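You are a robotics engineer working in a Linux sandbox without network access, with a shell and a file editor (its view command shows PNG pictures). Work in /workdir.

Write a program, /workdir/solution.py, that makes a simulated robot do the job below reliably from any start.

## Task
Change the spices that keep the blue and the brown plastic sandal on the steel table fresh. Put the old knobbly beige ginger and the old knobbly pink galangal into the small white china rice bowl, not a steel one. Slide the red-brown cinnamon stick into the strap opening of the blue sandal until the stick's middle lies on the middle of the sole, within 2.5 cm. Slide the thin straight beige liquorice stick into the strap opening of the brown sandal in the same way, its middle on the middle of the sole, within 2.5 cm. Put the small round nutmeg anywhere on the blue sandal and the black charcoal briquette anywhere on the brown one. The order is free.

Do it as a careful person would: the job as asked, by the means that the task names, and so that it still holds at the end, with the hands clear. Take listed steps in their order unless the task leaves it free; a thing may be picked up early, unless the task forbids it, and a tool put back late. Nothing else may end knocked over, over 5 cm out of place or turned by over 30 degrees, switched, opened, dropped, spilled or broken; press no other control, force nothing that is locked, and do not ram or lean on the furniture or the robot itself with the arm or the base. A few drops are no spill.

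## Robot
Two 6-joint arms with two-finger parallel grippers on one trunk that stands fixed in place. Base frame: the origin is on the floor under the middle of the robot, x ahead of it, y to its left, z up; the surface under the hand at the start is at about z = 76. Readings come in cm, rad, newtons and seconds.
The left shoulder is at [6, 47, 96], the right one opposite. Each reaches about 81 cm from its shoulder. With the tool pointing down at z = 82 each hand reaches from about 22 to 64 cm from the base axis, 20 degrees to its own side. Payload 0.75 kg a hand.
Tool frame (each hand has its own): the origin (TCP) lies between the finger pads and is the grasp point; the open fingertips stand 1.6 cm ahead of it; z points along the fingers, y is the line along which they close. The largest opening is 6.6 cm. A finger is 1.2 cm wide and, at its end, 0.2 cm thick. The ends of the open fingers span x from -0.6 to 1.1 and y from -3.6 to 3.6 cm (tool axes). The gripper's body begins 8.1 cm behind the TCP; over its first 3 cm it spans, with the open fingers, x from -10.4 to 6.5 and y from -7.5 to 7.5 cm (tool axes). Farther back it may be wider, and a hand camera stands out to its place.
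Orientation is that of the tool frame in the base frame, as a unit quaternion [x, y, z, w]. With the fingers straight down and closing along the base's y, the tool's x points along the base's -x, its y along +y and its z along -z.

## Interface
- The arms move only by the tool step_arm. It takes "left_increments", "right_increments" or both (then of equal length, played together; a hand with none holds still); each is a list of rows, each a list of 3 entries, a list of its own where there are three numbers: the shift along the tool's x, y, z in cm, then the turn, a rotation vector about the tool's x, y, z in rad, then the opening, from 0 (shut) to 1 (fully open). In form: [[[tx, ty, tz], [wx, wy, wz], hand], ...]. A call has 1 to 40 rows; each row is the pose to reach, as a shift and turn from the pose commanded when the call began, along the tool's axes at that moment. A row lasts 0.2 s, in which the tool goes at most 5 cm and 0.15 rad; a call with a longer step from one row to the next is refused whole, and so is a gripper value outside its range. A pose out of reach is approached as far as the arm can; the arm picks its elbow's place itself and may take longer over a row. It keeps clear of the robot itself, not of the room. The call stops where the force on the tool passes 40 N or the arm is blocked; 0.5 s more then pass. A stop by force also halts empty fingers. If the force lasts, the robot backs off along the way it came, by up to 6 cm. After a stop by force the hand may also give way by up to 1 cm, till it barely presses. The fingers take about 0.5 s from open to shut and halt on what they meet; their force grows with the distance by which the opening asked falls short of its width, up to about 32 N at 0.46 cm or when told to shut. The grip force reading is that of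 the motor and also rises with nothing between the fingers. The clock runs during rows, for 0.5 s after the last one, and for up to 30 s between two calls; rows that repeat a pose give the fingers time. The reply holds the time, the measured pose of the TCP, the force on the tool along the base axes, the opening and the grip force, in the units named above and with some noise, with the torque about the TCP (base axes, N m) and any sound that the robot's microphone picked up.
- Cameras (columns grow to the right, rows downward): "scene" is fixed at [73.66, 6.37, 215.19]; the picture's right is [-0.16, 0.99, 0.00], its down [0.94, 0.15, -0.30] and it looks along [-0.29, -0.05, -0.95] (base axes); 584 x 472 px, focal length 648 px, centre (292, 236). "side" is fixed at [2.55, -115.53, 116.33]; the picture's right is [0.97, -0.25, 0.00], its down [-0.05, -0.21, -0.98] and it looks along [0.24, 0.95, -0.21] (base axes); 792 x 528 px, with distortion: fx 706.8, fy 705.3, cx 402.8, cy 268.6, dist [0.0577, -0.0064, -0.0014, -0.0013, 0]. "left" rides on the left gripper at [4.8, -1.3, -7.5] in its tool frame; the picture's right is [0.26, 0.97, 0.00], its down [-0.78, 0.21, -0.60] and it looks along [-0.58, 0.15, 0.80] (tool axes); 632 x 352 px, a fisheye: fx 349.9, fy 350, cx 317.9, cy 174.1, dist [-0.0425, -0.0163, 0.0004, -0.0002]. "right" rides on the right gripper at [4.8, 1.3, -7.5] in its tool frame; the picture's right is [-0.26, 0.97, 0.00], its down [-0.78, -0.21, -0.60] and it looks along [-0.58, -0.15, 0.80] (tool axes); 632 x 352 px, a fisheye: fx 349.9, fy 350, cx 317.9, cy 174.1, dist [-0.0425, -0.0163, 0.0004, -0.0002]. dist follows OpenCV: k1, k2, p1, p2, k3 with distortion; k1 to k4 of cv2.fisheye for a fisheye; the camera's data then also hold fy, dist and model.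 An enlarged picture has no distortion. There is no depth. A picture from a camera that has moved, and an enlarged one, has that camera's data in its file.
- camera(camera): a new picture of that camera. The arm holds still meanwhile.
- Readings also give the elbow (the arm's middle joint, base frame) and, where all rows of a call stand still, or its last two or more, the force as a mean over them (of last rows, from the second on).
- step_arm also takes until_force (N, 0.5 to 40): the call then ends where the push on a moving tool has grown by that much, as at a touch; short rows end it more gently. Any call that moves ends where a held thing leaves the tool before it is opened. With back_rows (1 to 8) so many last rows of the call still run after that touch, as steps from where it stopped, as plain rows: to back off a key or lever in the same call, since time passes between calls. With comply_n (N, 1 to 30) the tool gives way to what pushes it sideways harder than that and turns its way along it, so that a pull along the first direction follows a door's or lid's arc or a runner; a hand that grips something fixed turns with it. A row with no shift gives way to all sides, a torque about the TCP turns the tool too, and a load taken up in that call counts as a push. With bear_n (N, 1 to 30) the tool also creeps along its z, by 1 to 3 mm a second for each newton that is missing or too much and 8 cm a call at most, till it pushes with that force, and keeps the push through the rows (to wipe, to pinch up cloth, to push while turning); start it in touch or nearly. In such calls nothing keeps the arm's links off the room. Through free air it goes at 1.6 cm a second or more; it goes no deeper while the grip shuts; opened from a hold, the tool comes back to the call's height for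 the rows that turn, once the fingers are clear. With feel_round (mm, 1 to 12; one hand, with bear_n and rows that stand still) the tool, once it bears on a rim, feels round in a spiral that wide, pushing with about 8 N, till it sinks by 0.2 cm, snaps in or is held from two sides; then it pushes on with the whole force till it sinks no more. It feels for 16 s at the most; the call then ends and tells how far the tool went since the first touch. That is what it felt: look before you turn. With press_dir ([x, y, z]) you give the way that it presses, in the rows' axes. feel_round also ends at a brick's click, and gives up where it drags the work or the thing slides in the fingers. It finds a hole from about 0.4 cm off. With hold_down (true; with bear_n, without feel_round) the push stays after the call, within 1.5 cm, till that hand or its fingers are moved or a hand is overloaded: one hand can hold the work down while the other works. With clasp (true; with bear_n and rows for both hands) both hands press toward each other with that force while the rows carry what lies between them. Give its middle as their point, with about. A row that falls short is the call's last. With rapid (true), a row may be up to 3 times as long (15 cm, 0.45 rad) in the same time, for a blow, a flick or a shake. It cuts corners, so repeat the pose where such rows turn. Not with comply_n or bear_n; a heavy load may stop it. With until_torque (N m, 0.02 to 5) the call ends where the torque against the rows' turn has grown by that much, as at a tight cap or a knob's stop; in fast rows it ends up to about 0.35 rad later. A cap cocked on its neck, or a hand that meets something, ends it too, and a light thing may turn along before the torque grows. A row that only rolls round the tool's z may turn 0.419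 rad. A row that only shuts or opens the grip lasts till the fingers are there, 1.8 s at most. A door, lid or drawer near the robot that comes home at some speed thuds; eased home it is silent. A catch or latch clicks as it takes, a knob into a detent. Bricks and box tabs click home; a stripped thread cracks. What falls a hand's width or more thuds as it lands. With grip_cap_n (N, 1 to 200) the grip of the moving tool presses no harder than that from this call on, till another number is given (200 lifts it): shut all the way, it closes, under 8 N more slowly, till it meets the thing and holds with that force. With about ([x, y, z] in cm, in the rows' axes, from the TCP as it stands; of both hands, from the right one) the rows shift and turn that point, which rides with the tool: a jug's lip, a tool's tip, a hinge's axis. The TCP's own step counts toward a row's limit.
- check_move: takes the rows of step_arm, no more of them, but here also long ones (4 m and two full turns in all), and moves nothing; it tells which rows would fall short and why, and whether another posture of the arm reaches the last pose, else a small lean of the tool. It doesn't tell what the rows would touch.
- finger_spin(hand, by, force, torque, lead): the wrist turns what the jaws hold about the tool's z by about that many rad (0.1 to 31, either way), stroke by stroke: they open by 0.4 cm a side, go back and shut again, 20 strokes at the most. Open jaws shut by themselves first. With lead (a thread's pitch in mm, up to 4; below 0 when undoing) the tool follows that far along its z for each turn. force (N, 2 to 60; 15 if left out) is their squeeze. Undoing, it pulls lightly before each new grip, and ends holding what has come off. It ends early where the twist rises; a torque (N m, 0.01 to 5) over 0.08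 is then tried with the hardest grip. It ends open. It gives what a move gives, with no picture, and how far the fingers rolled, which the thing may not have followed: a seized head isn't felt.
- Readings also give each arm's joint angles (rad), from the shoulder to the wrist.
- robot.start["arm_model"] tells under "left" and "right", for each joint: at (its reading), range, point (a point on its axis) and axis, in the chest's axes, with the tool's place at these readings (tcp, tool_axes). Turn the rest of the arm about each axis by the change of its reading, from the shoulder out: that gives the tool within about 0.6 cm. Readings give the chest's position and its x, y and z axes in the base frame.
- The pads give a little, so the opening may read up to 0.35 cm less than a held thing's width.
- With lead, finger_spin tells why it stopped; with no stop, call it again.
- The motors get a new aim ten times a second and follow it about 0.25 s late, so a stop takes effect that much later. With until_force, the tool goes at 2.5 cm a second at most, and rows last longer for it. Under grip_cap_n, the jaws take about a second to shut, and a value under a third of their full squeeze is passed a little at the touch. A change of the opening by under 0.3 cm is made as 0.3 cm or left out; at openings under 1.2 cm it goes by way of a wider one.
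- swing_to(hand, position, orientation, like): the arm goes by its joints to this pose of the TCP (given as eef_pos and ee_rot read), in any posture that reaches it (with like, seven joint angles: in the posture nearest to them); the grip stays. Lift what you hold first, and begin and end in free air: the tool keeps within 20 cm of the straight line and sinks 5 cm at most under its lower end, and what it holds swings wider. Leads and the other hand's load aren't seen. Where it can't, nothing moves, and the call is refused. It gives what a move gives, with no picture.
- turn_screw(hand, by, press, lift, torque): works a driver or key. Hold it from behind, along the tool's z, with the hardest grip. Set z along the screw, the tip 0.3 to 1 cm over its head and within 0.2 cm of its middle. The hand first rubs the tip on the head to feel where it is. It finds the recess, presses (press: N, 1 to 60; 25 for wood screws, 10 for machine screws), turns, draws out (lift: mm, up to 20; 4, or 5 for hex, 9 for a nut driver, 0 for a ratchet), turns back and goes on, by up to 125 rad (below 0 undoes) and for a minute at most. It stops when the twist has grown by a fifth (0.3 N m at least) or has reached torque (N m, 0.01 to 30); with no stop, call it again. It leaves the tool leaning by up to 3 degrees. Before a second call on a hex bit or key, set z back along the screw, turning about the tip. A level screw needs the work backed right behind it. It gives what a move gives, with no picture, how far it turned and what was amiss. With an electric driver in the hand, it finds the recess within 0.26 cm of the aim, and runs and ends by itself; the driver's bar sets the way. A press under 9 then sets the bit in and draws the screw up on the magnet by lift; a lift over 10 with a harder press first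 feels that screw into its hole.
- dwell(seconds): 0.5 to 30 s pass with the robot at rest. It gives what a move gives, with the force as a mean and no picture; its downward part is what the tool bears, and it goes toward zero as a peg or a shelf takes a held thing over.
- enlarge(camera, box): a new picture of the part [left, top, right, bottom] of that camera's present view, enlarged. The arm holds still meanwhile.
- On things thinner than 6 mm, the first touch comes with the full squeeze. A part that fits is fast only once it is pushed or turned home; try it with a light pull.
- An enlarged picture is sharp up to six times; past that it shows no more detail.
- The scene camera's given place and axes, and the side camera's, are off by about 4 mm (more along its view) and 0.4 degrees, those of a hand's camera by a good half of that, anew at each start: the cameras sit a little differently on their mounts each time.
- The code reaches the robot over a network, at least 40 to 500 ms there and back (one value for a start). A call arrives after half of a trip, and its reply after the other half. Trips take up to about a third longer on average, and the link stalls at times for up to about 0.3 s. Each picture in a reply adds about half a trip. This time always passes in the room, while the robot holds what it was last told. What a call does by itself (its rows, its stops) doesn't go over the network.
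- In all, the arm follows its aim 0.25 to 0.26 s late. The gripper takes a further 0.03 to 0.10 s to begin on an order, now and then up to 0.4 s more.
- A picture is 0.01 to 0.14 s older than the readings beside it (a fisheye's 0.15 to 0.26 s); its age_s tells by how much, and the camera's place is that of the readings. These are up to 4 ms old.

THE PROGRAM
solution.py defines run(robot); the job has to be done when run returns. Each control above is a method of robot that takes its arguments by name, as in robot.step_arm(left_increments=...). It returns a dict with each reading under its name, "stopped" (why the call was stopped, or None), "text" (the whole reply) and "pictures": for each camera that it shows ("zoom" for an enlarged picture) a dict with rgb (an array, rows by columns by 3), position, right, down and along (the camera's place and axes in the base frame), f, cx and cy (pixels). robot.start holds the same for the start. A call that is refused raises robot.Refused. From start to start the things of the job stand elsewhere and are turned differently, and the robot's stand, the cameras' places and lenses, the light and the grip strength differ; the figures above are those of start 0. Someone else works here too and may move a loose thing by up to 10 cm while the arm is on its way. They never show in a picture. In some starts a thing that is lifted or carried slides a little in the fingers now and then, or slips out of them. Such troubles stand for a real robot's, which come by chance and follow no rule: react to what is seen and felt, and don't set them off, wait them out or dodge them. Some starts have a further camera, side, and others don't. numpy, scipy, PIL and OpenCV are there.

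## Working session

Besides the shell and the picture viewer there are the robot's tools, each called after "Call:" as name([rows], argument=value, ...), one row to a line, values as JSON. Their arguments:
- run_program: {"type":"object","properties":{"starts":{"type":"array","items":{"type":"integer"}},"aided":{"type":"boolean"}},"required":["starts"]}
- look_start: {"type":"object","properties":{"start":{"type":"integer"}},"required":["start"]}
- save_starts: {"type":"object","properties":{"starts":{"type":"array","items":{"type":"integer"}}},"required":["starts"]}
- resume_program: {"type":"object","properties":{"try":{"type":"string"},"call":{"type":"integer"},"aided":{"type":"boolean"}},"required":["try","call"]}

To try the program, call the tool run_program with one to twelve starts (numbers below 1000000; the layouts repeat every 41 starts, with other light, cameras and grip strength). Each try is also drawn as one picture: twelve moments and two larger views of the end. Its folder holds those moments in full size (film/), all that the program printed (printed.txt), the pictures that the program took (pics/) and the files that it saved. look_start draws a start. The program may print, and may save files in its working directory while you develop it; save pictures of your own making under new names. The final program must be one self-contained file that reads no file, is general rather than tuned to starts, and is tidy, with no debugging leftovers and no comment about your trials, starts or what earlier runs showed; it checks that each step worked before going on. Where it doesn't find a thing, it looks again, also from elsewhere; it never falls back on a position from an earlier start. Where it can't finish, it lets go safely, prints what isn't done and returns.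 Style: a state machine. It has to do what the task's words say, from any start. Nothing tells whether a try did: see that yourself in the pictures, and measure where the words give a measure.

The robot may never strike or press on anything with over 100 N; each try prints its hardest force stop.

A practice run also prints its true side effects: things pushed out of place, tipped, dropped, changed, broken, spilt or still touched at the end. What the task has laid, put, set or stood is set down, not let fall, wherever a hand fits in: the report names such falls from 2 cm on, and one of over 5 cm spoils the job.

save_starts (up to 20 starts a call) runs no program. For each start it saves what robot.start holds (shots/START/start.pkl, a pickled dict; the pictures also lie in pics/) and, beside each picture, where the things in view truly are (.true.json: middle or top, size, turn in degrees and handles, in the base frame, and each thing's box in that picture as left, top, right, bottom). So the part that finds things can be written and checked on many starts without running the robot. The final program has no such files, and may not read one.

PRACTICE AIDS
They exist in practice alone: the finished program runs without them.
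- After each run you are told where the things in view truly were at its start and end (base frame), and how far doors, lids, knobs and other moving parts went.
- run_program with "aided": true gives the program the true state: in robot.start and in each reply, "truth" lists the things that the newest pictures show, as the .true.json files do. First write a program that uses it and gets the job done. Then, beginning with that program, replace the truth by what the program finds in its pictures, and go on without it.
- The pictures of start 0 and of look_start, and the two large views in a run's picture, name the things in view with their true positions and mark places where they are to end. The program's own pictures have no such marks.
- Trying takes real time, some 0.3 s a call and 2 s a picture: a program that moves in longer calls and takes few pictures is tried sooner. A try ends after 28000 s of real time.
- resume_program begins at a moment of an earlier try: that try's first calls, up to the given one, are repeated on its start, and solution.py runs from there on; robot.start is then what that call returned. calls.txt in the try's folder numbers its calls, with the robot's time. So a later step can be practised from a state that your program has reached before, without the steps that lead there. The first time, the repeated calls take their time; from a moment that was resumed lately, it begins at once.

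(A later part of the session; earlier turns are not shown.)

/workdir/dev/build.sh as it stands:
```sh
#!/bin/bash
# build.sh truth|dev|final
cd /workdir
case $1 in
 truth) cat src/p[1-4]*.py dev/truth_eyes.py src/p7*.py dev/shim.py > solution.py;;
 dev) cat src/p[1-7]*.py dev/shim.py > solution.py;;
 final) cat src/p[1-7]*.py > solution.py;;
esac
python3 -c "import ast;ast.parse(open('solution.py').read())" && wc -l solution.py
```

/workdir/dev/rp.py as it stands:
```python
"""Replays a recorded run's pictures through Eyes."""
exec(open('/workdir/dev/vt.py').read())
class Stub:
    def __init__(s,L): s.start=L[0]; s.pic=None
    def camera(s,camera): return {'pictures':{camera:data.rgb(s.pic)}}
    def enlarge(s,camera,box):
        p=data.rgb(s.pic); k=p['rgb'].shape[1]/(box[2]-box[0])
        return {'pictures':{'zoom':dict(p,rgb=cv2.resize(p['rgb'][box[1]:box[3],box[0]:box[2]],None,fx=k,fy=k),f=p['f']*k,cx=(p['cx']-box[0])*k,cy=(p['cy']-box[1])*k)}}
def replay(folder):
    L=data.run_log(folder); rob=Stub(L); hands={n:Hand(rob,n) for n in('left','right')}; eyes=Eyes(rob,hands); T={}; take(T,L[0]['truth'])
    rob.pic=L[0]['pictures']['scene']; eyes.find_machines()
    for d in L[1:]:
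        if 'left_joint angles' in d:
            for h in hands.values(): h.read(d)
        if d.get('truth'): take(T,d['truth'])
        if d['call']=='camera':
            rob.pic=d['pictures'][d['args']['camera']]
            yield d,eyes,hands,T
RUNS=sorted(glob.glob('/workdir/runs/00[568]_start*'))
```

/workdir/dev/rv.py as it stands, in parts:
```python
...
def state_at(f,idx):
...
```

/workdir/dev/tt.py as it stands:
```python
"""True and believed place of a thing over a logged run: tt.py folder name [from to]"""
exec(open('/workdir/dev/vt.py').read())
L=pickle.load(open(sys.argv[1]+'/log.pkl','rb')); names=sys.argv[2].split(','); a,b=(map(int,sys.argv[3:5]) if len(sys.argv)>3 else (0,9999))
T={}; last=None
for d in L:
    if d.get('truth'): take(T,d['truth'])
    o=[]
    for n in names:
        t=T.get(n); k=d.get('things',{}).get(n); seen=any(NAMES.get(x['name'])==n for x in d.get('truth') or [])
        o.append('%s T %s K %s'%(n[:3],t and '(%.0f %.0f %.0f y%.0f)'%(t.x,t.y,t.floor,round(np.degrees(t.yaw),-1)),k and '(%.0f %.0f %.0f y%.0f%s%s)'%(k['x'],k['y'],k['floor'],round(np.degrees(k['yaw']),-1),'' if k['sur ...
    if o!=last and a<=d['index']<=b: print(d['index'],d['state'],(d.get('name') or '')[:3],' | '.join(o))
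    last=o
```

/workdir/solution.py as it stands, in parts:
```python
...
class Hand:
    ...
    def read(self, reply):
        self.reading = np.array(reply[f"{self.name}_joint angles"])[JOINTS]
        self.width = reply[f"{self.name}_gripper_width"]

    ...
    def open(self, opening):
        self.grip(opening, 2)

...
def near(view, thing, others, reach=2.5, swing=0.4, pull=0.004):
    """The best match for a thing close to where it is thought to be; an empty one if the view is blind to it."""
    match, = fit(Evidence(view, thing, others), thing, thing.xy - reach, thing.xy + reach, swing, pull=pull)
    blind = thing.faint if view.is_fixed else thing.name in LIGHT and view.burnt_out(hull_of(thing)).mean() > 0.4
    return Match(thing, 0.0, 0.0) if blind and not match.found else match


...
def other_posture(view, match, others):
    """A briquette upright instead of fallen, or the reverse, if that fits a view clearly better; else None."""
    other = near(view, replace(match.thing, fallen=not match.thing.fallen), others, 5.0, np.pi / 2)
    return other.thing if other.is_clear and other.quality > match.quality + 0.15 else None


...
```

```bash
cd /workdir; python3 dev/sm.py runs/040_* | cut -c1-900; python3 dev/tt.py runs/040_start1338 charcoal; dev/build.sh dev
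```

```text
040_start1338 scals | 20 gal:r6.6* aigckps | 51 gal:l2.4 aigckps | 77 gin:r5.1 aigckps | 104 liq:r2.6 aigckps | 136 cin:r3.4 aigckps | 168 nut:r1.2 aigckps | 198 cha:MAKE_REACHABLE REACH | 198 cha:RECONSIDER sSEARCHs | 209 cha:r0.9 aigckps | 242 cha:RECONSIDER 
    moved:  [192 PLACE nut cin 0.6] [192 PLACE nut blu 0.6]
    sticks [[-0.5, -0.2], [-0.3, -0.2]] belief [[-0.5, -0.3], [0.1, -0.4]] on sole [-3.3, -3.7] bowl [0.3, 0.8]
0 None  cha T (51 7 76 y-150) K None
9 CALIBRATE  cha T (51 7 76 y-150) K (64 -37 76 y0)
199 SURVEY cha cha T (51 7 76 y-150) K (64 -36 76 y0 ?)
202 SEARCH cha cha T (51 7 76 y-150) K None
205 WITHDRAW cha cha T (51 7 76 y-150) K (50 8 76 y0 faint)
221 GRASP cha cha T (50 8 76 y-150) K (50 8 76 y0 faint)
222 GRASP cha cha T (49 5 80 y-150) K (50 8 76 y0 faint)
223 CARRY cha cha T (47 0 84 y-70) K (50 8 76 y0 faint)
224 CARRY cha cha T (50 -2 84 y80) K (50 8 76 y0 faint)
225 CARRY cha cha T (53 -7 83 y150) K (50 8 76 y0 faint)
228 PLACE cha cha T (56 -7 79 y150) K (50 8 76 y0 faint)
229 PLACE cha cha T (56 -8 78 y150) K (50 8 76 y0 faint)
233 PLACE cha cha T (56 -7 78 y150) K (50 8 76 y0 faint)
235 PLACE cha cha T (56 -8 78 y150) K (50 8 76 y0 faint)
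236 PLACE cha cha T (56 -8 78 y150) K (55 -6 78 y180 ?)
238 WITHDRAW cha cha T (56 -8 78 y150) K (55 -6 78 y-180)
2430 solution.py
```

```bash
cd /workdir; rm -rf /tmp/src_041; cp -r src /tmp/src_041; cat > /tmp/q.py <<'E'
exec(open('/workdir/dev/rv.py').read().split("if __name__")[0])
for f,i in (('039_start1338',311),('039_start1338',335),('038_start1333',162)):
    d,eyes,hands,K,T,v=state_at('/workdir/runs/'+f,i)
    print(other_posture(v,near(v,K['charcoal'],K.values(),2.0,pull=.025),K.values()))
E
python3 /tmp/q.py; grep -c "match.score < 0.55" solution.py
```

```text
Thing(name='charcoal', x=np.float64(50.465), y=np.float64(8.510000000000002), yaw=np.float64(0.21642082724729672), floor=76.0, fallen=False, sure=True, faint=True)
None
None
1
```

Call:
run_program(starts=[1338,1342,1343,1344,1345,1346], aided=true)

```text
start 1338: the program ran to its end; ended at 531 s after 243 calls; force stops 0; side effects: none; picture: runs/041_start1338/film.png
truly, at the start (base frame, cm): ginger piece middle [67.9, -31.7, 78.8], turned -2.0 degrees; green-flowered rice bowl middle [32.8, 16.0, 78.8], turned 3.0 degrees; galangal piece middle [55.0, -7.4, 78.9], turned 10.0 degrees; cinnamon piece middle [37.9, -40.5, 76.5], turned -180.0 degrees; plastic sandal middle [60.7, -31.5, 79.0], turned 178.0 degrees; liquorice piece middle [41.2, -20.1, 76.5], turned 180.0 degrees; plastic sandal middle [48.0, -8.9, 79.0], turned -170.0 degrees; nutmeg middle [31.3, -23.6, 76.9], turned 1.0 degrees; charcoal briquette middle [50.7, 7.3, 80.5], turned -146.0 degrees; ice shaver spiked plate middle [58.4, -49.0, 106.5], turned to 0.0 degrees (shut 0.0, open 360.0); ice shaver clamp middle [58.4, -49.0, 119.4], slid to 0.0 (shut 0.0, open 8.5); sugar cane press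 wheel middle [61.4, 10.0, 103.4], turned to 0.0 degrees (shut 0.0, open 360.0); ice shaver wheel middle [58.4, -62.4, 116.0], turned to 0.0 degrees (shut 0.0, open 360.0); sugar cane press upper roller middle [61.4, 23.0, 105.5], turned to 0.0 degrees (shut 0.0, open 360.0); green-flowered soup bowl middle [56.9, -49.0, 81.1], turned 90.0 degrees; sugar cane press lower roller middle [61.4, 23.0, 96.8], turned to -0.0 degrees (shut 0.0, open 360.0)
truly, at the end (base frame, cm): ginger piece middle [32.1, 16.4, 79.8], turned 93.0 degrees; green-flowered rice bowl middle [32.8, 16.0, 78.8], turned 3.0 degrees; galangal piece middle [32.7, 16.4, 77.6], turned 38.0 degrees; cinnamon piece middle [60.9, -31.6, 78.3], turned 176.0 degrees; plastic sandal middle [60.6, -31.5, 79.0], turned 178.0 degrees; liquorice piece middle [48.4, -8.8, 78.3], turned 16.0 degrees; plastic sandal middle [48.0, -9.1, 79.0], turned -170.0 degrees; nutmeg middle [69.1, -31.4, 78.7], turned 138.0 degrees; charcoal briquette middle [56.3, -7.2, 82.3], turned 155.0 degrees; ice shaver spiked plate middle [58.4, -49.0, 106.5], turned to 0.0 degrees (shut 0.0, open 360.0); ice shaver clamp middle [58.4, -49.0, 119.4], slid to 0.0 (shut 0.0, open 8.5); green-flowered soup bowl middle [56.9, -49.0, 81.1], turned 90.0 degrees; glass mug middle [51.6, 23.0, 82.2], turned -180.0 degrees; ice shaver wheel middle [58.4, -62.4, 116.0], turned to 0.0 degrees (shut 0.0, open 360.0); sugar cane press upper roller middle [61.4, 23.0, 105.5], turned to 0.0 degrees (shut 0.0, open 360.0); sugar cane press lower roller middle [61.4, 23.0, 96.8], turned to -0.0 degrees (shut 0.0, open 360.0)
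truly, parts that move: ice shaver spiked plate turns from 0 (shut) to 360 (open) degrees: 0 at the start, 0 to 0 on the way, 0 at the end; ice shaver clamp slides from 0 (shut) to 85 (open) mm: 0 at the start, 0 to 0 on the way, 0 at the end; sugar cane press wheel turns from 0 (shut) to 360 (open) degrees: 0 at the start, 0 to 0 on the way, 0 at the end; ice shaver wheel turns from 0 (shut) to 360 (open) degrees: 0 at the start, 0 to 0 on the way, 0 at the end; sugar cane press upper roller turns from 0 (shut) to 360 (open) degrees: 0 at the start, 0 to 0 on the way, 0 at the end; sugar cane press lower roller turns from 0 (shut) to 360 (open) degrees: -0 at the start, -0 to -0 on the way, -0 at the end
all six things are in place

start 1342: the program ran to its end; ended at 501 s after 177 calls; force stops 0; side effects: none; picture: runs/041_start1342/film.png
truly, at the start (base frame, cm): ginger piece middle [69.7, -28.5, 78.8], turned -34.0 degrees; green-flowered rice bowl middle [36.0, 7.8, 78.8], turned -54.0 degrees; galangal piece middle [44.0, -6.3, 78.9], turned 180.0 degrees; cinnamon piece middle [36.9, -40.5, 76.5], turned -180.0 degrees; plastic sandal middle [63.7, -24.4, 79.0], turned 146.0 degrees; liquorice piece middle [30.4, -9.8, 76.5], turned 180.0 degrees; plastic sandal middle [51.3, -6.0, 79.0], turned 0.0 degrees; nutmeg middle [29.9, -18.1, 76.9], turned -33.0 degrees; charcoal briquette middle [50.1, 3.2, 80.5], turned 166.0 degrees; ice shaver spiked plate middle [58.4, -49.0, 106.5], turned to 0.0 degrees (shut 0.0, open 360.0); sugar cane press wheel middle [61.4, 10.0, 103.4], turned to 0.0 degrees (shut 0.0, open 360.0); ice shaver clamp middle [58.4, -49.0, 119.4], slid to 0.0 (shut 0.0, open 8.5); glass mug middle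 [51.6, 23.0, 82.2], turned -180.0 degrees; sugar cane press lower roller middle [61.4, 23.0, 96.8], turned to -0.0 degrees (shut 0.0, open 360.0); sugar cane press upper roller middle [61.4, 23.0, 105.5], turned to 0.0 degrees (shut 0.0, open 360.0); green-flowered soup bowl middle [56.9, -49.0, 81.1], turned 90.0 degrees
truly, at the end (base frame, cm): ginger piece middle [35.7, 7.3, 79.9], turned 88.0 degrees; green-flowered rice bowl middle [36.0, 7.8, 78.8], turned -54.0 degrees; galangal piece middle [35.8, 7.7, 77.7], turned 57.0 degrees; cinnamon piece middle [63.9, -24.6, 78.3], turned -33.0 degrees; plastic sandal middle [63.4, -24.7, 79.0], turned 146.0 degrees; liquorice piece middle [50.4, -6.1, 78.3], turned -4.0 degrees; plastic sandal middle [51.2, -6.1, 79.0], turned 0.0 degrees; nutmeg middle [69.9, -29.4, 78.7], turned 146.0 degrees; charcoal briquette middle [43.2, -6.5, 82.3], turned 79.0 degrees; ice shaver spiked plate middle [58.4, -49.0, 106.5], turned to 0.0 degrees (shut 0.0, open 360.0); ice shaver clamp middle [58.4, -49.0, 119.4], slid to 0.0 (shut 0.0, open 8.5); green-flowered soup bowl middle [56.9, -49.0, 81.1], turned 90.0 degrees; glass mug middle [51.6, 23.0, 82.2], turned -180.0 degrees; ice shaver wheel middle [58.4, -62.4, 116.0], turned to 0.0 degrees (shut 0.0, open 360.0); sugar cane press upper roller middle [61.4, 23.0, 105.5], turned to 0.0 degrees (shut 0.0, open 360.0); sugar cane press lower roller middle [61.4, 23.0, 96.8], turned to -0.0 degrees (shut 0.0, open 360.0)
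truly, parts that move: ice shaver spiked plate turns from 0 (shut) to 360 (open) degrees: 0 at the start, 0 to 0 on the way, 0 at the end; sugar cane press wheel turns from 0 (shut) to 360 (open) degrees: 0 at the start, 0 to 0 on the way, 0 at the end; ice shaver clamp slides from 0 (shut) to 85 (open) mm: 0 at the start, 0 to 0 on the way, 0 at the end; sugar cane press lower roller turns from 0 (shut) to 360 (open) degrees: -0 at the start, -0 to -0 on the way, -0 at the end; sugar cane press upper roller turns from 0 (shut) to 360 (open) degrees: 0 at the start, 0 to 0 on the way, 0 at the end; ice shaver wheel turns from 0 (shut) to 360 (open) degrees: 0 at the start, 0 to 0 on the way, 0 at the end
all six things are in place

start 1343: the program ran to its end; ended at 436 s after 175 calls; force stops 0; side effects: none; picture: runs/041_start1343/film.png
truly, at the start (base frame, cm): ginger piece middle [50.7, -6.4, 78.8], turned -169.0 degrees; green-flowered rice bowl middle [34.8, 28.8, 78.8], turned -64.0 degrees; galangal piece middle [60.1, 10.0, 78.9], turned 3.0 degrees; cinnamon piece middle [35.7, -16.2, 76.5], turned -180.0 degrees; plastic sandal middle [57.8, -5.0, 79.0], turned 11.0 degrees; liquorice piece middle [29.5, 13.2, 76.5], turned -180.0 degrees; plastic sandal middle [52.8, 9.3, 79.0], turned -177.0 degrees; nutmeg middle [28.8, 2.3, 76.9], turned -136.0 degrees; charcoal briquette middle [46.6, 27.3, 80.5], turned 60.0 degrees; ice shaver spiked plate middle [58.4, -29.0, 106.5], turned to 0.0 degrees (shut 0.0, open 360.0); sugar cane press wheel middle [61.4, 30.1, 103.4], turned to 0.0 degrees (shut 0.0, open 360.0); green-flowered soup bowl middle [56.9, -29.0, 81.1], turned 90.0 degrees; ice shaver clamp middle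 [58.4, -29.0, 119.4], slid to 0.0 (shut 0.0, open 8.5); sugar cane press upper roller middle [61.4, 43.0, 105.5], turned to 0.0 degrees (shut 0.0, open 360.0); sugar cane press lower roller middle [61.4, 43.0, 96.8], turned to -0.0 degrees (shut 0.0, open 360.0)
truly, at the end (base frame, cm): ginger piece middle [37.0, 29.5, 79.4], turned -64.0 degrees; green-flowered rice bowl middle [34.8, 28.8, 78.8], turned -64.0 degrees; galangal piece middle [34.8, 28.2, 77.7], turned 156.0 degrees; cinnamon piece middle [58.4, -5.3, 78.3], turned 14.0 degrees; plastic sandal middle [57.8, -5.4, 79.0], turned 12.0 degrees; liquorice piece middle [52.6, 8.9, 78.3], turned 1.0 degrees; plastic sandal middle [52.8, 9.4, 79.0], turned -177.0 degrees; nutmeg middle [49.8, -7.3, 78.7], turned 44.0 degrees; charcoal briquette middle [61.6, 10.2, 82.3], turned -27.0 degrees; glass mug middle [51.6, 43.0, 82.2], turned -180.0 degrees; ice shaver spiked plate middle [58.4, -29.0, 106.5], turned to 0.0 degrees (shut 0.0, open 360.0); coconut half middle [49.4, -57.0, 78.5], turned 90.0 degrees; sugar cane press wheel middle [61.4, 30.1, 103.4], turned to 0.0 degrees (shut 0.0, open 360.0); ice shaver clamp middle [58.4, -29.0, 119.4], slid to 0.0 (shut 0.0, open 8.5); green-flowered soup bowl middle [56.9, -29.0, 81.1], turned 90.0 degrees
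truly, parts that move: ice shaver spiked plate turns from 0 (shut) to 360 (open) degrees: 0 at the start, 0 to 0 on the way, 0 at the end; sugar cane press wheel turns from 0 (shut) to 360 (open) degrees: 0 at the start, 0 to 0 on the way, 0 at the end; ice shaver clamp slides from 0 (shut) to 85 (open) mm: 0 at the start, 0 to 0 on the way, 0 at the end; sugar cane press upper roller turns from 0 (shut) to 360 (open) degrees: 0 at the start, 0 to 0 on the way, 0 at the end; sugar cane press lower roller turns from 0 (shut) to 360 (open) degrees: -0 at the start, -0 to -0 on the way, -0 at the end
all six things are in place

start 1344: the program ran to its end; ended at 491 s after 200 calls; force stops 0; side effects: none; picture: runs/041_start1344/film.png
truly, at the start (base frame, cm): ginger piece middle [66.0, -9.9, 78.8], turned 4.0 degrees; green-flowered rice bowl middle [36.9, 32.1, 78.8], turned -24.0 degrees; galangal piece middle [50.2, 4.2, 78.9], turned -169.0 degrees; cinnamon piece middle [37.1, -35.8, 76.5], turned -180.0 degrees; plastic sandal middle [58.8, -10.4, 79.0], turned -176.0 degrees; liquorice piece middle [40.5, -4.6, 76.5], turned 180.0 degrees; plastic sandal middle [57.2, 5.9, 79.0], turned 11.0 degrees; nutmeg middle [31.6, -13.7, 76.9], turned 96.0 degrees; charcoal briquette middle [40.2, 18.0, 80.5], turned -171.0 degrees; sugar cane press wheel middle [61.4, 20.0, 103.4], turned to 0.0 degrees (shut 0.0, open 360.0); coconut grater burr middle [54.4, -90.0, 97.0], turned to 0.0 degrees (shut 0.0, open 360.0); coconut half middle [49.4, -67.0, 78.5], turned 90.0 degrees; glass mug middle [51.6, 33.0, 82.2], turned -180.0 degrees; sugar cane press upper roller middle [61.4, 33.0, 105.5], turned to 0.0 degrees (shut 0.0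, open 360.0); sugar cane press lower roller middle [61.4, 33.0, 96.8], turned to -0.0 degrees (shut 0.0, open 360.0); ice shaver wheel middle [58.4, -52.4, 116.0], turned to 0.0 degrees (shut 0.0, open 360.0)
truly, at the end (base frame, cm): ginger piece middle [38.7, 32.2, 79.4], turned 103.0 degrees; green-flowered rice bowl middle [36.7, 32.0, 78.8], turned -20.0 degrees; galangal piece middle [36.4, 31.9, 77.7], turned 167.0 degrees; cinnamon piece middle [59.2, -10.1, 78.3], turned 0.0 degrees; plastic sandal middle [58.7, -10.7, 79.0], turned -176.0 degrees; liquorice piece middle [57.1, 6.0, 78.3], turned -168.0 degrees; plastic sandal middle [57.2, 6.3, 79.0], turned 11.0 degrees; nutmeg middle [49.4, -11.5, 78.7], turned -83.0 degrees; charcoal briquette middle [49.3, 4.7, 82.3], turned 166.0 degrees; ice shaver spiked plate middle [58.4, -39.0, 106.5], turned to 0.0 degrees (shut 0.0, open 360.0); glass mug middle [51.6, 33.0, 82.2], turned -180.0 degrees; ice shaver wheel middle [58.4, -52.4, 116.0], turned to 0.0 degrees (shut 0.0, open 360.0); ice shaver clamp middle [58.4, -39.0, 119.4], slid to 0.0 (shut 0.0, open 8.5); sugar cane press upper roller middle [61.4, 33.0, 105.5], turned to 0.0 degrees (shut 0.0, open 360.0); sugar cane press lower roller middle [61.4, 33.0, 96.8], turned to -0.0 degrees (shut 0.0, open 360.0); green-flowered soup bowl middle [56.9, -39.0, 81.1], turned 90.0 degrees
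truly, parts that move: sugar cane press wheel turns from 0 (shut) to 360 (open) degrees: 0 at the start, 0 to 0 on the way, 0 at the end; coconut grater burr turns from 0 (shut) to 360 (open) degrees: 0 at the start, 0 to 0 on the way, 0 at the end; sugar cane press upper roller turns from 0 (shut) to 360 (open) degrees: 0 at the start, 0 to 0 on the way, 0 at the end; sugar cane press lower roller turns from 0 (shut) to 360 (open) degrees: -0 at the start, -0 to -0 on the way, -0 at the end; ice shaver wheel turns from 0 (shut) to 360 (open) degrees: 0 at the start, 0 to 0 on the way, 0 at the end; ice shaver spiked plate turns from 0 (shut) to 360 (open) degrees: 0 at the start, 0 to 0 on the way, 0 at the end; ice shaver clamp slides from 0 (shut) to 85 (open) mm: 0 at the start, 0 to 0 on the way, 0 at the end
all six things are in place

start 1345: the program ran to its end; ended at 416 s after 195 calls; force stops 0; side effects: none; picture: runs/041_start1345/film.png
truly, at the start (base frame, cm): ginger piece middle [61.9, -14.2, 78.8], turned 159.0 degrees; green-flowered rice bowl middle [40.3, 19.3, 78.8], turned 92.0 degrees; galangal piece middle [49.0, -1.3, 78.9], turned 180.0 degrees; cinnamon piece middle [44.2, -42.1, 76.5], turned -180.0 degrees; plastic sandal middle [68.6, -16.8, 79.0], turned -21.0 degrees; liquorice piece middle [36.8, -1.0, 76.5], turned 180.0 degrees; plastic sandal middle [56.3, -1.0, 79.0], turned 0.0 degrees; nutmeg middle [46.5, -17.4, 76.9], turned -122.0 degrees; charcoal briquette middle [57.2, 10.0, 80.5], turned 40.0 degrees; sugar cane press wheel middle [66.4, 15.0, 103.4], turned to 0.0 degrees (shut 0.0, open 360.0); ice shaver spiked plate middle [63.4, -44.0, 106.5], turned to 0.0 degrees (shut 0.0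, open 360.0); sugar cane press upper roller middle [66.4, 28.0, 105.5], turned to 0.0 degrees (shut 0.0, open 360.0); glass mug middle [56.6, 28.0, 82.2], turned -180.0 degrees; ice shaver clamp middle [63.4, -44.0, 119.4], slid to 0.0 (shut 0.0, open 8.5); sugar cane press lower roller middle [66.4, 28.0, 96.8], turned to -0.0 degrees (shut 0.0, open 360.0)
truly, at the end (base frame, cm): ginger piece middle [41.3, 18.1, 79.6], turned -157.0 degrees; green-flowered rice bowl middle [40.3, 19.3, 78.8], turned 92.0 degrees; galangal piece middle [40.1, 19.0, 77.6], turned 166.0 degrees; cinnamon piece middle [69.1, -17.5, 78.3], turned 158.0 degrees; plastic sandal middle [68.5, -17.3, 79.0], turned -21.0 degrees; liquorice piece middle [56.6, -1.4, 78.3], turned 168.0 degrees; plastic sandal middle [56.2, -1.2, 79.0], turned 0.0 degrees; nutmeg middle [61.2, -14.2, 78.7], turned -97.0 degrees; charcoal briquette middle [47.5, -1.4, 82.3], turned 26.0 degrees; ice shaver spiked plate middle [63.4, -44.0, 106.5], turned to 0.0 degrees (shut 0.0, open 360.0); ice shaver clamp middle [63.4, -44.0, 119.4], slid to 0.0 (shut 0.0, open 8.5); glass mug middle [56.6, 28.0, 82.2], turned -180.0 degrees; green-flowered soup bowl middle [61.9, -44.0, 81.1], turned 90.0 degrees; sugar cane press upper roller middle [66.4, 28.0, 105.5], turned to 0.0 degrees (shut 0.0, open 360.0); sugar cane press lower roller middle [66.4, 28.0, 96.8], turned to -0.0 degrees (shut 0.0, open 360.0)
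truly, parts that move: sugar cane press wheel turns from 0 (shut) to 360 (open) degrees: 0 at the start, 0 to 0 on the way, 0 at the end; ice shaver spiked plate turns from 0 (shut) to 360 (open) degrees: 0 at the start, 0 to 0 on the way, 0 at the end; sugar cane press upper roller turns from 0 (shut) to 360 (open) degrees: 0 at the start, 0 to 0 on the way, 0 at the end; ice shaver clamp slides from 0 (shut) to 85 (open) mm: 0 at the start, 0 to 0 on the way, 0 at the end; sugar cane press lower roller turns from 0 (shut) to 360 (open) degrees: -0 at the start, -0 to -0 on the way, -0 at the end; ice shaver wheel turns from 0 (shut) to 360 (open) degrees: 0 at the start, 0 to 0 on the way, 0 at the end
all six things are in place

start 1346: the simulator could not run this start; take another
```

```bash
cd /workdir; python3 dev/sm.py runs/041_* | cut -c1-330 | grep -v "^    moved: $"
```

```text
041_start1338 scalsSEARCHs | 30 gal:r6.6* aigckps | 63 gal:l2.4 aigckps | 88 gin:r4.7 aigckps | 117 liq:r2.6 aigckps | 150 cin:r3.4 aigckps | 183 nut:r1.2 aigckps | 212 cha:r1.0 aigckps | 243 cha:RECONSIDER 
    sticks [[-0.4, -0.2], [-0.3, 0.1]] belief [[-0.4, -0.2], [-0.1, 0.1]] on sole [-3.4, -3.3] bowl [0.4, 0.8]
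041_start1342 scals | 18 gal:r2.8 aigckps | 46 gin:r2.6 aigckps | 70 liq:r0.3 aigckps | 95 cin:r1.9 aigckps | 125 nut:r1.3 aigckps | 154 cha:r0.5 aigckps | 177 cha:RECONSIDER 
    sticks [[-0.8, 0.0], [-0.4, -0.4]] belief [[-1.2, 0.3], [-0.1, -0.4]] on sole [-3.5, -3.4] bowl [0.2, 0.6]
041_start1343 scals | 19 gal:l3.3 aigckps | 43 gin:l3.3 aigckps | 67 liq:l2.3 aigckps | 95 cin:r0.4 aigckps | 121 nut:r0.1 aigckps | 148 cha:l1.6 aigckps | 175 cha:RECONSIDER 
    sticks [[0.2, 0.5], [0.6, -0.0]] belief [[0.6, 0.8], [0.8, 0.1]] on sole [-3.6, -3.4] bowl [0.6, 2.3]
041_start1344 scals | 19 gal:l4.9 aigckps | 44 gin:MAKE_REACHABLE REACHaigckps | 73 gin:l2.7 aigckps | 93 liq:l0.6 aigckps | 116 cin:r4.2 aigckps | 148 nut:r1.6 aigckps | 174 cha:l0.2 aigckps | 200 cha:RECONSIDER 
    sticks [[-0.2, -0.3], [-0.5, -0.6]] belief [[-0.3, -0.4], [-0.4, -0.6]] on sole [-3.4, -3.7] bowl [0.3, 2.0]
041_start1345 scals | 18 gal:l3.2 aigckps | 41 gin:r5.4* aigckps | 63 gin:l1.0 aigckps | 86 liq:r2.4 aigckps | 112 cin:r1.7 aigckps | 141 nut:r0.2 aigckps | 168 cha:l2.2 aigckps | 195 cha:RECONSIDER 
    moved:  [162 PLACE nut blu 0.5]
    sticks [[0.4, -0.2], [0.6, 0.0]] belief [[0.4, -0.6], [0.7, -0.0]] on sole [-3.5, -3.5] bowl [0.4, 1.6]
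```

```bash
cd /workdir; dev/build.sh final; cp solution.py dev/solution_042_final.py; python3 -m pyflakes solution.py 2>&1 | head; awk 'length>120' solution.py; grep -n "open(\|pickle\|truth" solution.py | cut -c1-100
```

```text
2368 solution.py
python3.13: No module named pyflakes
1124:    def open(self, opening):
2272:            hand.open(self.plan.grasp.opening)
2332:        hand.open(max(release_opening(thing), hand.width + 1.2))
2357:        hand.open(max(hand.width + 1.5, 3.0) if hand.opening == 0 else hand.opening)
```

Call:
run_program(starts=[1347,1348,1349,1350,1351,1352], aided=false)

```text
start 1347: the program ran to its end; ended at 595 s after 233 calls; force stops 0; side effects: none; picture: runs/042_start1347/film.png
truly, at the start (base frame, cm): ginger piece middle [45.6, -31.0, 78.8], turned -172.0 degrees; green-flowered rice bowl middle [35.2, 21.8, 78.8], turned 44.0 degrees; galangal piece middle [44.0, -6.3, 78.9], turned 180.0 degrees; cinnamon piece middle [33.1, -33.5, 76.5], turned -180.0 degrees; plastic sandal middle [52.7, -30.0, 79.0], turned 8.0 degrees; liquorice piece middle [32.4, -17.1, 76.5], turned 180.0 degrees; plastic sandal middle [51.3, -6.0, 79.0], turned 0.0 degrees; nutmeg middle [41.4, -18.4, 76.9], turned -175.0 degrees; charcoal briquette middle [34.4, -2.3, 80.5], turned -72.0 degrees; sugar cane press wheel middle [61.4, 10.0, 103.4], turned to 0.0 degrees (shut 0.0, open 360.0); ice shaver spiked plate middle [58.4, -49.0, 106.5], turned to 0.0 degrees (shut 0.0, open 360.0); ice shaver clamp middle [58.4, -49.0, 119.4], slid to 0.0 (shut 0.0, open 8.5); sugar cane press upper roller middle [61.4, 23.0, 105.5], turned to 0.0 degrees (shut 0.0, open 360.0); sugar cane press lower roller middle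 [61.4, 23.0, 96.8], turned to -0.0 degrees (shut 0.0, open 360.0); glass mug middle [51.6, 23.0, 82.2], turned -180.0 degrees; green-flowered soup bowl middle [56.9, -49.0, 81.1], turned 90.0 degrees
truly, at the end (base frame, cm): ginger piece middle [36.2, 21.7, 79.8], turned 50.0 degrees; green-flowered rice bowl middle [35.2, 21.8, 78.8], turned 45.0 degrees; galangal piece middle [35.2, 21.7, 77.7], turned -14.0 degrees; cinnamon piece middle [52.6, -29.4, 78.3], turned 11.0 degrees; plastic sandal middle [52.7, -30.0, 79.0], turned 8.0 degrees; liquorice piece middle [51.2, -6.1, 78.3], turned -1.0 degrees; plastic sandal middle [51.3, -6.0, 79.0], turned 0.0 degrees; nutmeg middle [44.9, -31.1, 78.7], turned 6.0 degrees; charcoal briquette middle [43.0, -6.2, 82.3], turned 84.0 degrees; ice shaver spiked plate middle [58.4, -49.0, 106.5], turned to 0.0 degrees (shut 0.0, open 360.0); ice shaver clamp middle [58.4, -49.0, 119.4], slid to 0.0 (shut 0.0, open 8.5); green-flowered soup bowl middle [56.9, -49.0, 81.1], turned 90.0 degrees; glass mug middle [51.6, 23.0, 82.2], turned -180.0 degrees; ice shaver wheel middle [58.4, -62.4, 116.0], turned to 0.0 degrees (shut 0.0, open 360.0); sugar cane press upper roller middle [61.4, 23.0, 105.5], turned to 0.0 degrees (shut 0.0, open 360.0); sugar cane press lower roller middle [61.4, 23.0, 96.8], turned to -0.0 degrees (shut 0.0, open 360.0)
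truly, parts that move: sugar cane press wheel turns from 0 (shut) to 360 (open) degrees: 0 at the start, 0 to 0 on the way, 0 at the end; ice shaver spiked plate turns from 0 (shut) to 360 (open) degrees: 0 at the start, 0 to 0 on the way, 0 at the end; ice shaver clamp slides from 0 (shut) to 85 (open) mm: 0 at the start, 0 to 0 on the way, 0 at the end; sugar cane press upper roller turns from 0 (shut) to 360 (open) degrees: 0 at the start, 0 to 0 on the way, 0 at the end; sugar cane press lower roller turns from 0 (shut) to 360 (open) degrees: -0 at the start, -0 to -0 on the way, -0 at the end; ice shaver wheel turns from 0 (shut) to 360 (open) degrees: 0 at the start, 0 to 0 on the way, 0 at the end
all six things are in place

start 1348: the program ran to its end; ended at 627 s after 256 calls; force stops 10, the hardest at 40 N; side effects: none; picture: runs/042_start1348/film.png
truly, at the start (base frame, cm): ginger piece middle [49.8, -8.7, 78.8], turned 177.0 degrees; green-flowered rice bowl middle [31.8, 23.9, 78.8], turned -153.0 degrees; galangal piece middle [64.8, 9.0, 78.9], turned 1.0 degrees; cinnamon piece middle [34.6, -16.2, 76.5], turned -180.0 degrees; plastic sandal middle [57.1, -9.1, 79.0], turned -3.0 degrees; liquorice piece middle [35.9, 10.4, 76.5], turned -180.0 degrees; plastic sandal middle [57.5, 8.6, 79.0], turned -179.0 degrees; nutmeg middle [36.1, -11.1, 76.9], turned -141.0 degrees; charcoal briquette middle [57.9, 21.7, 80.5], turned 35.0 degrees; ice shaver spiked plate middle [58.4, -29.0, 106.5], turned to 0.0 degrees (shut 0.0, open 360.0); ice shaver clamp middle [58.4, -29.0, 119.4], slid to 0.0 (shut 0.0, open 8.5); sugar cane press wheel middle [61.4, 30.1, 103.4], turned to 0.0 degrees (shut 0.0, open 360.0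); green-flowered soup bowl middle [56.9, -29.0, 81.1], turned 90.0 degrees
truly, at the end (base frame, cm): ginger piece middle [30.7, 23.7, 79.7], turned -50.0 degrees; green-flowered rice bowl middle [31.8, 23.9, 78.8], turned -153.0 degrees; galangal piece middle [31.6, 24.3, 77.7], turned 53.0 degrees; cinnamon piece middle [57.4, -8.7, 78.3], turned 178.0 degrees; plastic sandal middle [57.0, -9.0, 79.0], turned -4.0 degrees; liquorice piece middle [56.0, 8.5, 78.3], turned 167.0 degrees; plastic sandal middle [55.6, 8.7, 79.0], turned 179.0 degrees; nutmeg middle [48.7, -8.5, 78.7], turned 7.0 degrees; charcoal briquette middle [63.9, 9.2, 82.3], turned -40.0 degrees; glass mug middle [51.6, 43.0, 82.2], turned -180.0 degrees; ice shaver wheel middle [58.4, -42.4, 116.0], turned to 0.0 degrees (shut 0.0, open 360.0); sugar cane press upper roller middle [61.4, 43.0, 105.5], turned to 0.0 degrees (shut 0.0, open 360.0); sugar cane press lower roller middle [61.4, 43.0, 96.8], turned to -0.0 degrees (shut 0.0, open 360.0); ice shaver spiked plate middle [58.4, -29.0, 106.5], turned to 0.0 degrees (shut 0.0, open 360.0); coconut half middle [49.4, -57.0, 78.5], turned 90.0 degrees; sugar cane press wheel middle [61.4, 30.1, 103.4], turned to 0.0 degrees (shut 0.0, open 360.0)
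truly, parts that move: ice shaver spiked plate turns from 0 (shut) to 360 (open) degrees: 0 at the start, 0 to 0 on the way, 0 at the end; ice shaver clamp slides from 0 (shut) to 85 (open) mm: 0 at the start, 0 to 0 on the way, 0 at the end; sugar cane press wheel turns from 0 (shut) to 360 (open) degrees: 0 at the start, 0 to 0 on the way, 0 at the end; sugar cane press upper roller turns from 0 (shut) to 360 (open) degrees: 0 at the start, 0 to 0 on the way, 0 at the end; sugar cane press lower roller turns from 0 (shut) to 360 (open) degrees: -0 at the start, -0 to -0 on the way, -0 at the end; ice shaver wheel turns from 0 (shut) to 360 (open) degrees: 0 at the start, 0 to 0 on the way, 0 at the end
all six things are in place

start 1349: the program ran to its end; ended at 495 s after 215 calls; force stops 0; side effects: none; picture: runs/042_start1349/film.png
truly, at the start (base frame, cm): ginger piece middle [49.0, -18.0, 78.8], turned 180.0 degrees; green-flowered rice bowl middle [38.1, 18.6, 78.8], turned 138.0 degrees; galangal piece middle [49.0, -1.3, 78.9], turned 180.0 degrees; cinnamon piece middle [45.8, -36.8, 76.5], turned -180.0 degrees; plastic sandal middle [56.3, -18.0, 79.0], turned 0.0 degrees; liquorice piece middle [34.8, -13.4, 76.5], turned 180.0 degrees; plastic sandal middle [56.3, -1.0, 79.0], turned 0.0 degrees; nutmeg middle [34.1, -17.6, 76.9], turned 114.0 degrees; charcoal briquette middle [38.3, 6.2, 80.5], turned -125.0 degrees; ice shaver spiked plate middle [63.4, -44.0, 106.5], turned to 0.0 degrees (shut 0.0, open 360.0); ice shaver clamp middle [63.4, -44.0, 119.4], slid to 0.0 (shut 0.0, open 8.5); green-flowered soup bowl middle [61.9, -44.0, 81.1], turned 90.0 degrees; ice shaver wheel middle [63.4, -57.4, 116.0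], turned to 0.0 degrees (shut 0.0, open 360.0); sugar cane press wheel middle [66.4, 15.0, 103.4], turned to 0.0 degrees (shut 0.0, open 360.0); glass mug middle [56.6, 28.0, 82.2], turned -180.0 degrees; sugar cane press lower roller middle [66.4, 28.0, 96.8], turned to -0.0 degrees (shut 0.0, open 360.0)
truly, at the end (base frame, cm): ginger piece middle [39.7, 18.0, 79.3], turned -129.0 degrees; green-flowered rice bowl middle [38.1, 18.6, 78.8], turned 138.0 degrees; galangal piece middle [37.7, 18.7, 77.8], turned -176.0 degrees; cinnamon piece middle [56.1, -18.3, 78.3], turned 179.0 degrees; plastic sandal middle [56.2, -18.0, 79.0], turned 0.0 degrees; liquorice piece middle [56.4, -1.0, 78.3], turned -4.0 degrees; plastic sandal middle [56.3, -1.0, 79.0], turned 0.0 degrees; nutmeg middle [48.0, -18.3, 78.7], turned 118.0 degrees; charcoal briquette middle [47.7, -1.2, 82.3], turned -153.0 degrees; ice shaver spiked plate middle [63.4, -44.0, 106.5], turned to 0.0 degrees (shut 0.0, open 360.0); ice shaver clamp middle [63.4, -44.0, 119.4], slid to 0.0 (shut 0.0, open 8.5); glass mug middle [56.6, 28.0, 82.2], turned -180.0 degrees; green-flowered soup bowl middle [61.9, -44.0, 81.1], turned 90.0 degrees; sugar cane press upper roller middle [66.4, 28.0, 105.5], turned to 0.0 degrees (shut 0.0, open 360.0)
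truly, parts that move: ice shaver spiked plate turns from 0 (shut) to 360 (open) degrees: 0 at the start, 0 to 0 on the way, 0 at the end; ice shaver clamp slides from 0 (shut) to 85 (open) mm: 0 at the start, 0 to 0 on the way, 0 at the end; ice shaver wheel turns from 0 (shut) to 360 (open) degrees: 0 at the start, 0 to 0 on the way, 0 at the end; sugar cane press wheel turns from 0 (shut) to 360 (open) degrees: 0 at the start, 0 to 0 on the way, 0 at the end; sugar cane press lower roller turns from 0 (shut) to 360 (open) degrees: -0 at the start, -0 to -0 on the way, -0 at the end; sugar cane press upper roller turns from 0 (shut) to 360 (open) degrees: 0 at the start, 0 to 0 on the way, 0 at the end
all six things are in place

start 1350: the program ran to its end; ended at 485 s after 213 calls; force stops 0; side effects: none; picture: runs/042_start1350/film.png
truly, at the start (base frame, cm): ginger piece middle [57.2, -15.7, 78.8], turned -161.0 degrees; green-flowered rice bowl middle [32.7, 21.8, 78.8], turned 126.0 degrees; galangal piece middle [59.7, 2.8, 78.9], turned 2.0 degrees; cinnamon piece middle [38.5, -31.3, 76.5], turned -180.0 degrees; plastic sandal middle [64.0, -13.4, 79.0], turned 19.0 degrees; liquorice piece middle [37.0, -12.7, 76.5], turned 180.0 degrees; plastic sandal middle [52.4, 2.3, 79.0], turned -178.0 degrees; nutmeg middle [35.3, -18.8, 76.9], turned -80.0 degrees; charcoal briquette middle [45.0, 16.2, 80.5], turned -98.0 degrees; ice shaver spiked plate middle [58.4, -39.0, 106.5], turned to 0.0 degrees (shut 0.0, open 360.0); sugar cane press wheel middle [61.4, 20.0, 103.4], turned to 0.0 degrees (shut 0.0, open 360.0); green-flowered soup bowl middle [56.9, -39.0, 81.1], turned 90.0 degrees; ice shaver clamp middle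 [58.4, -39.0, 119.4], slid to 0.0 (shut 0.0, open 8.5); glass mug middle [51.6, 33.0, 82.2], turned -180.0 degrees; sugar cane press lower roller middle [61.4, 33.0, 96.8], turned to -0.0 degrees (shut 0.0, open 360.0); sugar cane press upper roller middle [61.4, 33.0, 105.5], turned to 0.0 degrees (shut 0.0, open 360.0)
truly, at the end (base frame, cm): ginger piece middle [33.9, 22.6, 79.3], turned -78.0 degrees; green-flowered rice bowl middle [32.7, 21.8, 78.8], turned 126.0 degrees; galangal piece middle [32.0, 21.9, 77.7], turned 60.0 degrees; cinnamon piece middle [64.0, -13.2, 78.3], turned -161.0 degrees; plastic sandal middle [64.1, -13.4, 79.0], turned 19.0 degrees; liquorice piece middle [53.1, 2.8, 78.3], turned -3.0 degrees; plastic sandal middle [52.4, 2.2, 79.0], turned -179.0 degrees; nutmeg middle [56.3, -16.0, 78.7], turned 87.0 degrees; charcoal briquette middle [60.3, 2.2, 82.3], turned -172.0 degrees; ice shaver spiked plate middle [58.4, -39.0, 106.5], turned to 0.0 degrees (shut 0.0, open 360.0); glass mug middle [51.6, 33.0, 82.2], turned -180.0 degrees; ice shaver wheel middle [58.4, -52.4, 116.0], turned to 0.0 degrees (shut 0.0, open 360.0); ice shaver clamp middle [58.4, -39.0, 119.4], slid to 0.0 (shut 0.0, open 8.5); sugar cane press upper roller middle [61.4, 33.0, 105.5], turned to 0.0 degrees (shut 0.0, open 360.0); sugar cane press lower roller middle [61.4, 33.0, 96.8], turned to -0.0 degrees (shut 0.0, open 360.0); green-flowered soup bowl middle [56.9, -39.0, 81.1], turned 90.0 degrees
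truly, parts that move: ice shaver spiked plate turns from 0 (shut) to 360 (open) degrees: 0 at the start, 0 to 0 on the way, 0 at the end; sugar cane press wheel turns from 0 (shut) to 360 (open) degrees: 0 at the start, 0 to 0 on the way, 0 at the end; ice shaver clamp slides from 0 (shut) to 85 (open) mm: 0 at the start, 0 to 0 on the way, 0 at the end; sugar cane press lower roller turns from 0 (shut) to 360 (open) degrees: -0 at the start, -0 to -0 on the way, -0 at the end; sugar cane press upper roller turns from 0 (shut) to 360 (open) degrees: 0 at the start, 0 to 0 on the way, 0 at the end; ice shaver wheel turns from 0 (shut) to 360 (open) degrees: 0 at the start, 0 to 0 on the way, 0 at the end
all six things are in place

start 1351: the program ran to its end; ended at 478 s after 191 calls; force stops 0; side effects: none; picture: runs/042_start1351/film.png
truly, at the start (base frame, cm): ginger piece middle [56.8, -29.0, 78.8], turned -160.0 degrees; green-flowered rice bowl middle [31.9, 15.9, 78.8], turned 46.0 degrees; galangal piece middle [52.5, -1.5, 78.9], turned 152.0 degrees; cinnamon piece middle [32.3, -38.5, 76.5], turned -180.0 degrees; plastic sandal middle [63.6, -26.4, 79.0], turned 20.0 degrees; liquorice piece middle [38.9, -23.1, 76.5], turned 180.0 degrees; plastic sandal middle [59.0, -4.6, 79.0], turned -28.0 degrees; nutmeg middle [34.7, -15.9, 76.9], turned 5.0 degrees; charcoal briquette middle [46.5, 9.3, 80.5], turned -81.0 degrees; ice shaver spiked plate middle [58.4, -49.0, 106.5], turned to 0.0 degrees (shut 0.0, open 360.0); sugar cane press wheel middle [61.4, 10.0, 103.4], turned to 0.0 degrees (shut 0.0, open 360.0); ice shaver clamp middle [58.4, -49.0, 119.4], slid to 0.0 (shut 0.0, open 8.5); sugar cane press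 upper roller middle [61.4, 23.0, 105.5], turned to 0.0 degrees (shut 0.0, open 360.0); sugar cane press lower roller middle [61.4, 23.0, 96.8], turned to -0.0 degrees (shut 0.0, open 360.0); green-flowered soup bowl middle [56.9, -49.0, 81.1], turned 90.0 degrees; glass mug middle [51.6, 23.0, 82.2], turned -180.0 degrees
truly, at the end (base frame, cm): ginger piece middle [33.0, 16.1, 79.8], turned -73.0 degrees; green-flowered rice bowl middle [31.9, 15.9, 78.8], turned 46.0 degrees; galangal piece middle [32.1, 15.6, 77.6], turned -134.0 degrees; cinnamon piece middle [63.3, -26.5, 78.3], turned 21.0 degrees; plastic sandal middle [63.6, -26.4, 79.0], turned 20.0 degrees; liquorice piece middle [59.4, -4.7, 78.3], turned -24.0 degrees; plastic sandal middle [59.0, -4.8, 79.0], turned -28.0 degrees; nutmeg middle [55.5, -29.7, 78.7], turned 7.0 degrees; charcoal briquette middle [51.9, -0.9, 82.3], turned -153.0 degrees; ice shaver spiked plate middle [58.4, -49.0, 106.5], turned to 0.0 degrees (shut 0.0, open 360.0); ice shaver clamp middle [58.4, -49.0, 119.4], slid to 0.0 (shut 0.0, open 8.5); green-flowered soup bowl middle [56.9, -49.0, 81.1], turned 90.0 degrees; glass mug middle [51.6, 23.0, 82.2], turned -180.0 degrees; ice shaver wheel middle [58.4, -62.4, 116.0], turned to 0.0 degrees (shut 0.0, open 360.0); sugar cane press lower roller middle [61.4, 23.0, 96.8], turned to -0.0 degrees (shut 0.0, open 360.0)
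truly, parts that move: ice shaver spiked plate turns from 0 (shut) to 360 (open) degrees: 0 at the start, 0 to 0 on the way, 0 at the end; sugar cane press wheel turns from 0 (shut) to 360 (open) degrees: 0 at the start, 0 to 0 on the way, 0 at the end; ice shaver clamp slides from 0 (shut) to 85 (open) mm: 0 at the start, 0 to 0 on the way, 0 at the end; sugar cane press upper roller turns from 0 (shut) to 360 (open) degrees: 0 at the start, 0 to 0 on the way, 0 at the end; sugar cane press lower roller turns from 0 (shut) to 360 (open) degrees: -0 at the start, -0 to -0 on the way, -0 at the end; ice shaver wheel turns from 0 (shut) to 360 (open) degrees: 0 at the start, 0 to 0 on the way, 0 at the end
all six things are in place

start 1352: the program ran to its end; ended at 399 s after 184 calls; force stops 0; side effects: none; picture: runs/042_start1352/film.png
truly, at the start (base frame, cm): ginger piece middle [48.2, -27.1, 78.8], turned 178.0 degrees; green-flowered rice bowl middle [33.3, 11.4, 78.8], turned -72.0 degrees; galangal piece middle [44.0, -6.3, 78.9], turned -180.0 degrees; cinnamon piece middle [37.2, -30.6, 76.5], turned -180.0 degrees; plastic sandal middle [55.5, -27.4, 79.0], turned -2.0 degrees; liquorice piece middle [36.9, -26.4, 76.5], turned -180.0 degrees; plastic sandal middle [51.3, -6.0, 79.0], turned 0.0 degrees; nutmeg middle [37.8, -21.1, 76.9], turned 142.0 degrees; charcoal briquette middle [47.0, 9.7, 80.5], turned -123.0 degrees; ice shaver spiked plate middle [58.4, -49.0, 106.5], turned to 0.0 degrees (shut 0.0, open 360.0); ice shaver clamp middle [58.4, -49.0, 119.4], slid to 0.0 (shut 0.0, open 8.5); sugar cane press wheel middle [61.4, 10.1, 103.4], turned to 0.0 degrees (shut 0.0, open 360.0); ice shaver wheel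 middle [58.4, -62.4, 116.0], turned to 0.0 degrees (shut 0.0, open 360.0); glass mug middle [51.6, 23.0, 82.2], turned -180.0 degrees; sugar cane press lower roller middle [61.4, 23.0, 96.8], turned to -0.0 degrees (shut 0.0, open 360.0); sugar cane press upper roller middle [61.4, 23.0, 105.5], turned to 0.0 degrees (shut 0.0, open 360.0)
truly, at the end (base frame, cm): ginger piece middle [34.7, 10.8, 79.3], turned 58.0 degrees; green-flowered rice bowl middle [33.3, 11.4, 78.8], turned -72.0 degrees; galangal piece middle [33.6, 11.5, 77.7], turned -109.0 degrees; cinnamon piece middle [55.9, -27.4, 78.3], turned -180.0 degrees; plastic sandal middle [55.4, -27.5, 79.0], turned -1.0 degrees; liquorice piece middle [51.2, -6.0, 78.3], turned -2.0 degrees; plastic sandal middle [51.3, -6.0, 79.0], turned 0.0 degrees; nutmeg middle [47.7, -27.5, 78.7], turned -35.0 degrees; charcoal briquette middle [43.1, -5.6, 82.3], turned 168.0 degrees; ice shaver spiked plate middle [58.4, -49.0, 106.5], turned to 0.0 degrees (shut 0.0, open 360.0); ice shaver clamp middle [58.4, -49.0, 119.4], slid to 0.0 (shut 0.0, open 8.5); green-flowered soup bowl middle [56.9, -49.0, 81.1], turned 90.0 degrees; glass mug middle [51.6, 23.0, 82.2], turned -180.0 degrees; sugar cane press upper roller middle [61.4, 23.0, 105.5], turned to 0.0 degrees (shut 0.0, open 360.0); sugar cane press lower roller middle [61.4, 23.0, 96.8], turned to -0.0 degrees (shut 0.0, open 360.0)
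truly, parts that move: ice shaver spiked plate turns from 0 (shut) to 360 (open) degrees: 0 at the start, 0 to 0 on the way, 0 at the end; ice shaver clamp slides from 0 (shut) to 85 (open) mm: 0 at the start, 0 to 0 on the way, 0 at the end; sugar cane press wheel turns from 0 (shut) to 360 (open) degrees: 0 at the start, 0 to 0 on the way, 0 at the end; ice shaver wheel turns from 0 (shut) to 360 (open) degrees: 0 at the start, 0 to 0 on the way, 0 at the end; sugar cane press lower roller turns from 0 (shut) to 360 (open) degrees: -0 at the start, -0 to -0 on the way, -0 at the end; sugar cane press upper roller turns from 0 (shut) to 360 (open) degrees: 0 at the start, 0 to 0 on the way, 0 at the end
all six things are in place
```

```bash
cd /workdir; ls runs/042_start1348 | head; grep -n -i "stop" runs/042_start1348/calls.txt | cut -c1-260 | head -12; sed -n 18,24p runs/042_start1348/calls.txt | cut -c1-220
```

```text
calls.txt
film
film.png
pics
printed.txt
solution.py
18 67.0 s step_arm
19 67.3 s camera
20 77.6 s step_arm
21 78.8 s step_arm
22 79.1 s camera
23 80.0 s camera
24 84.4 s step_arm
```

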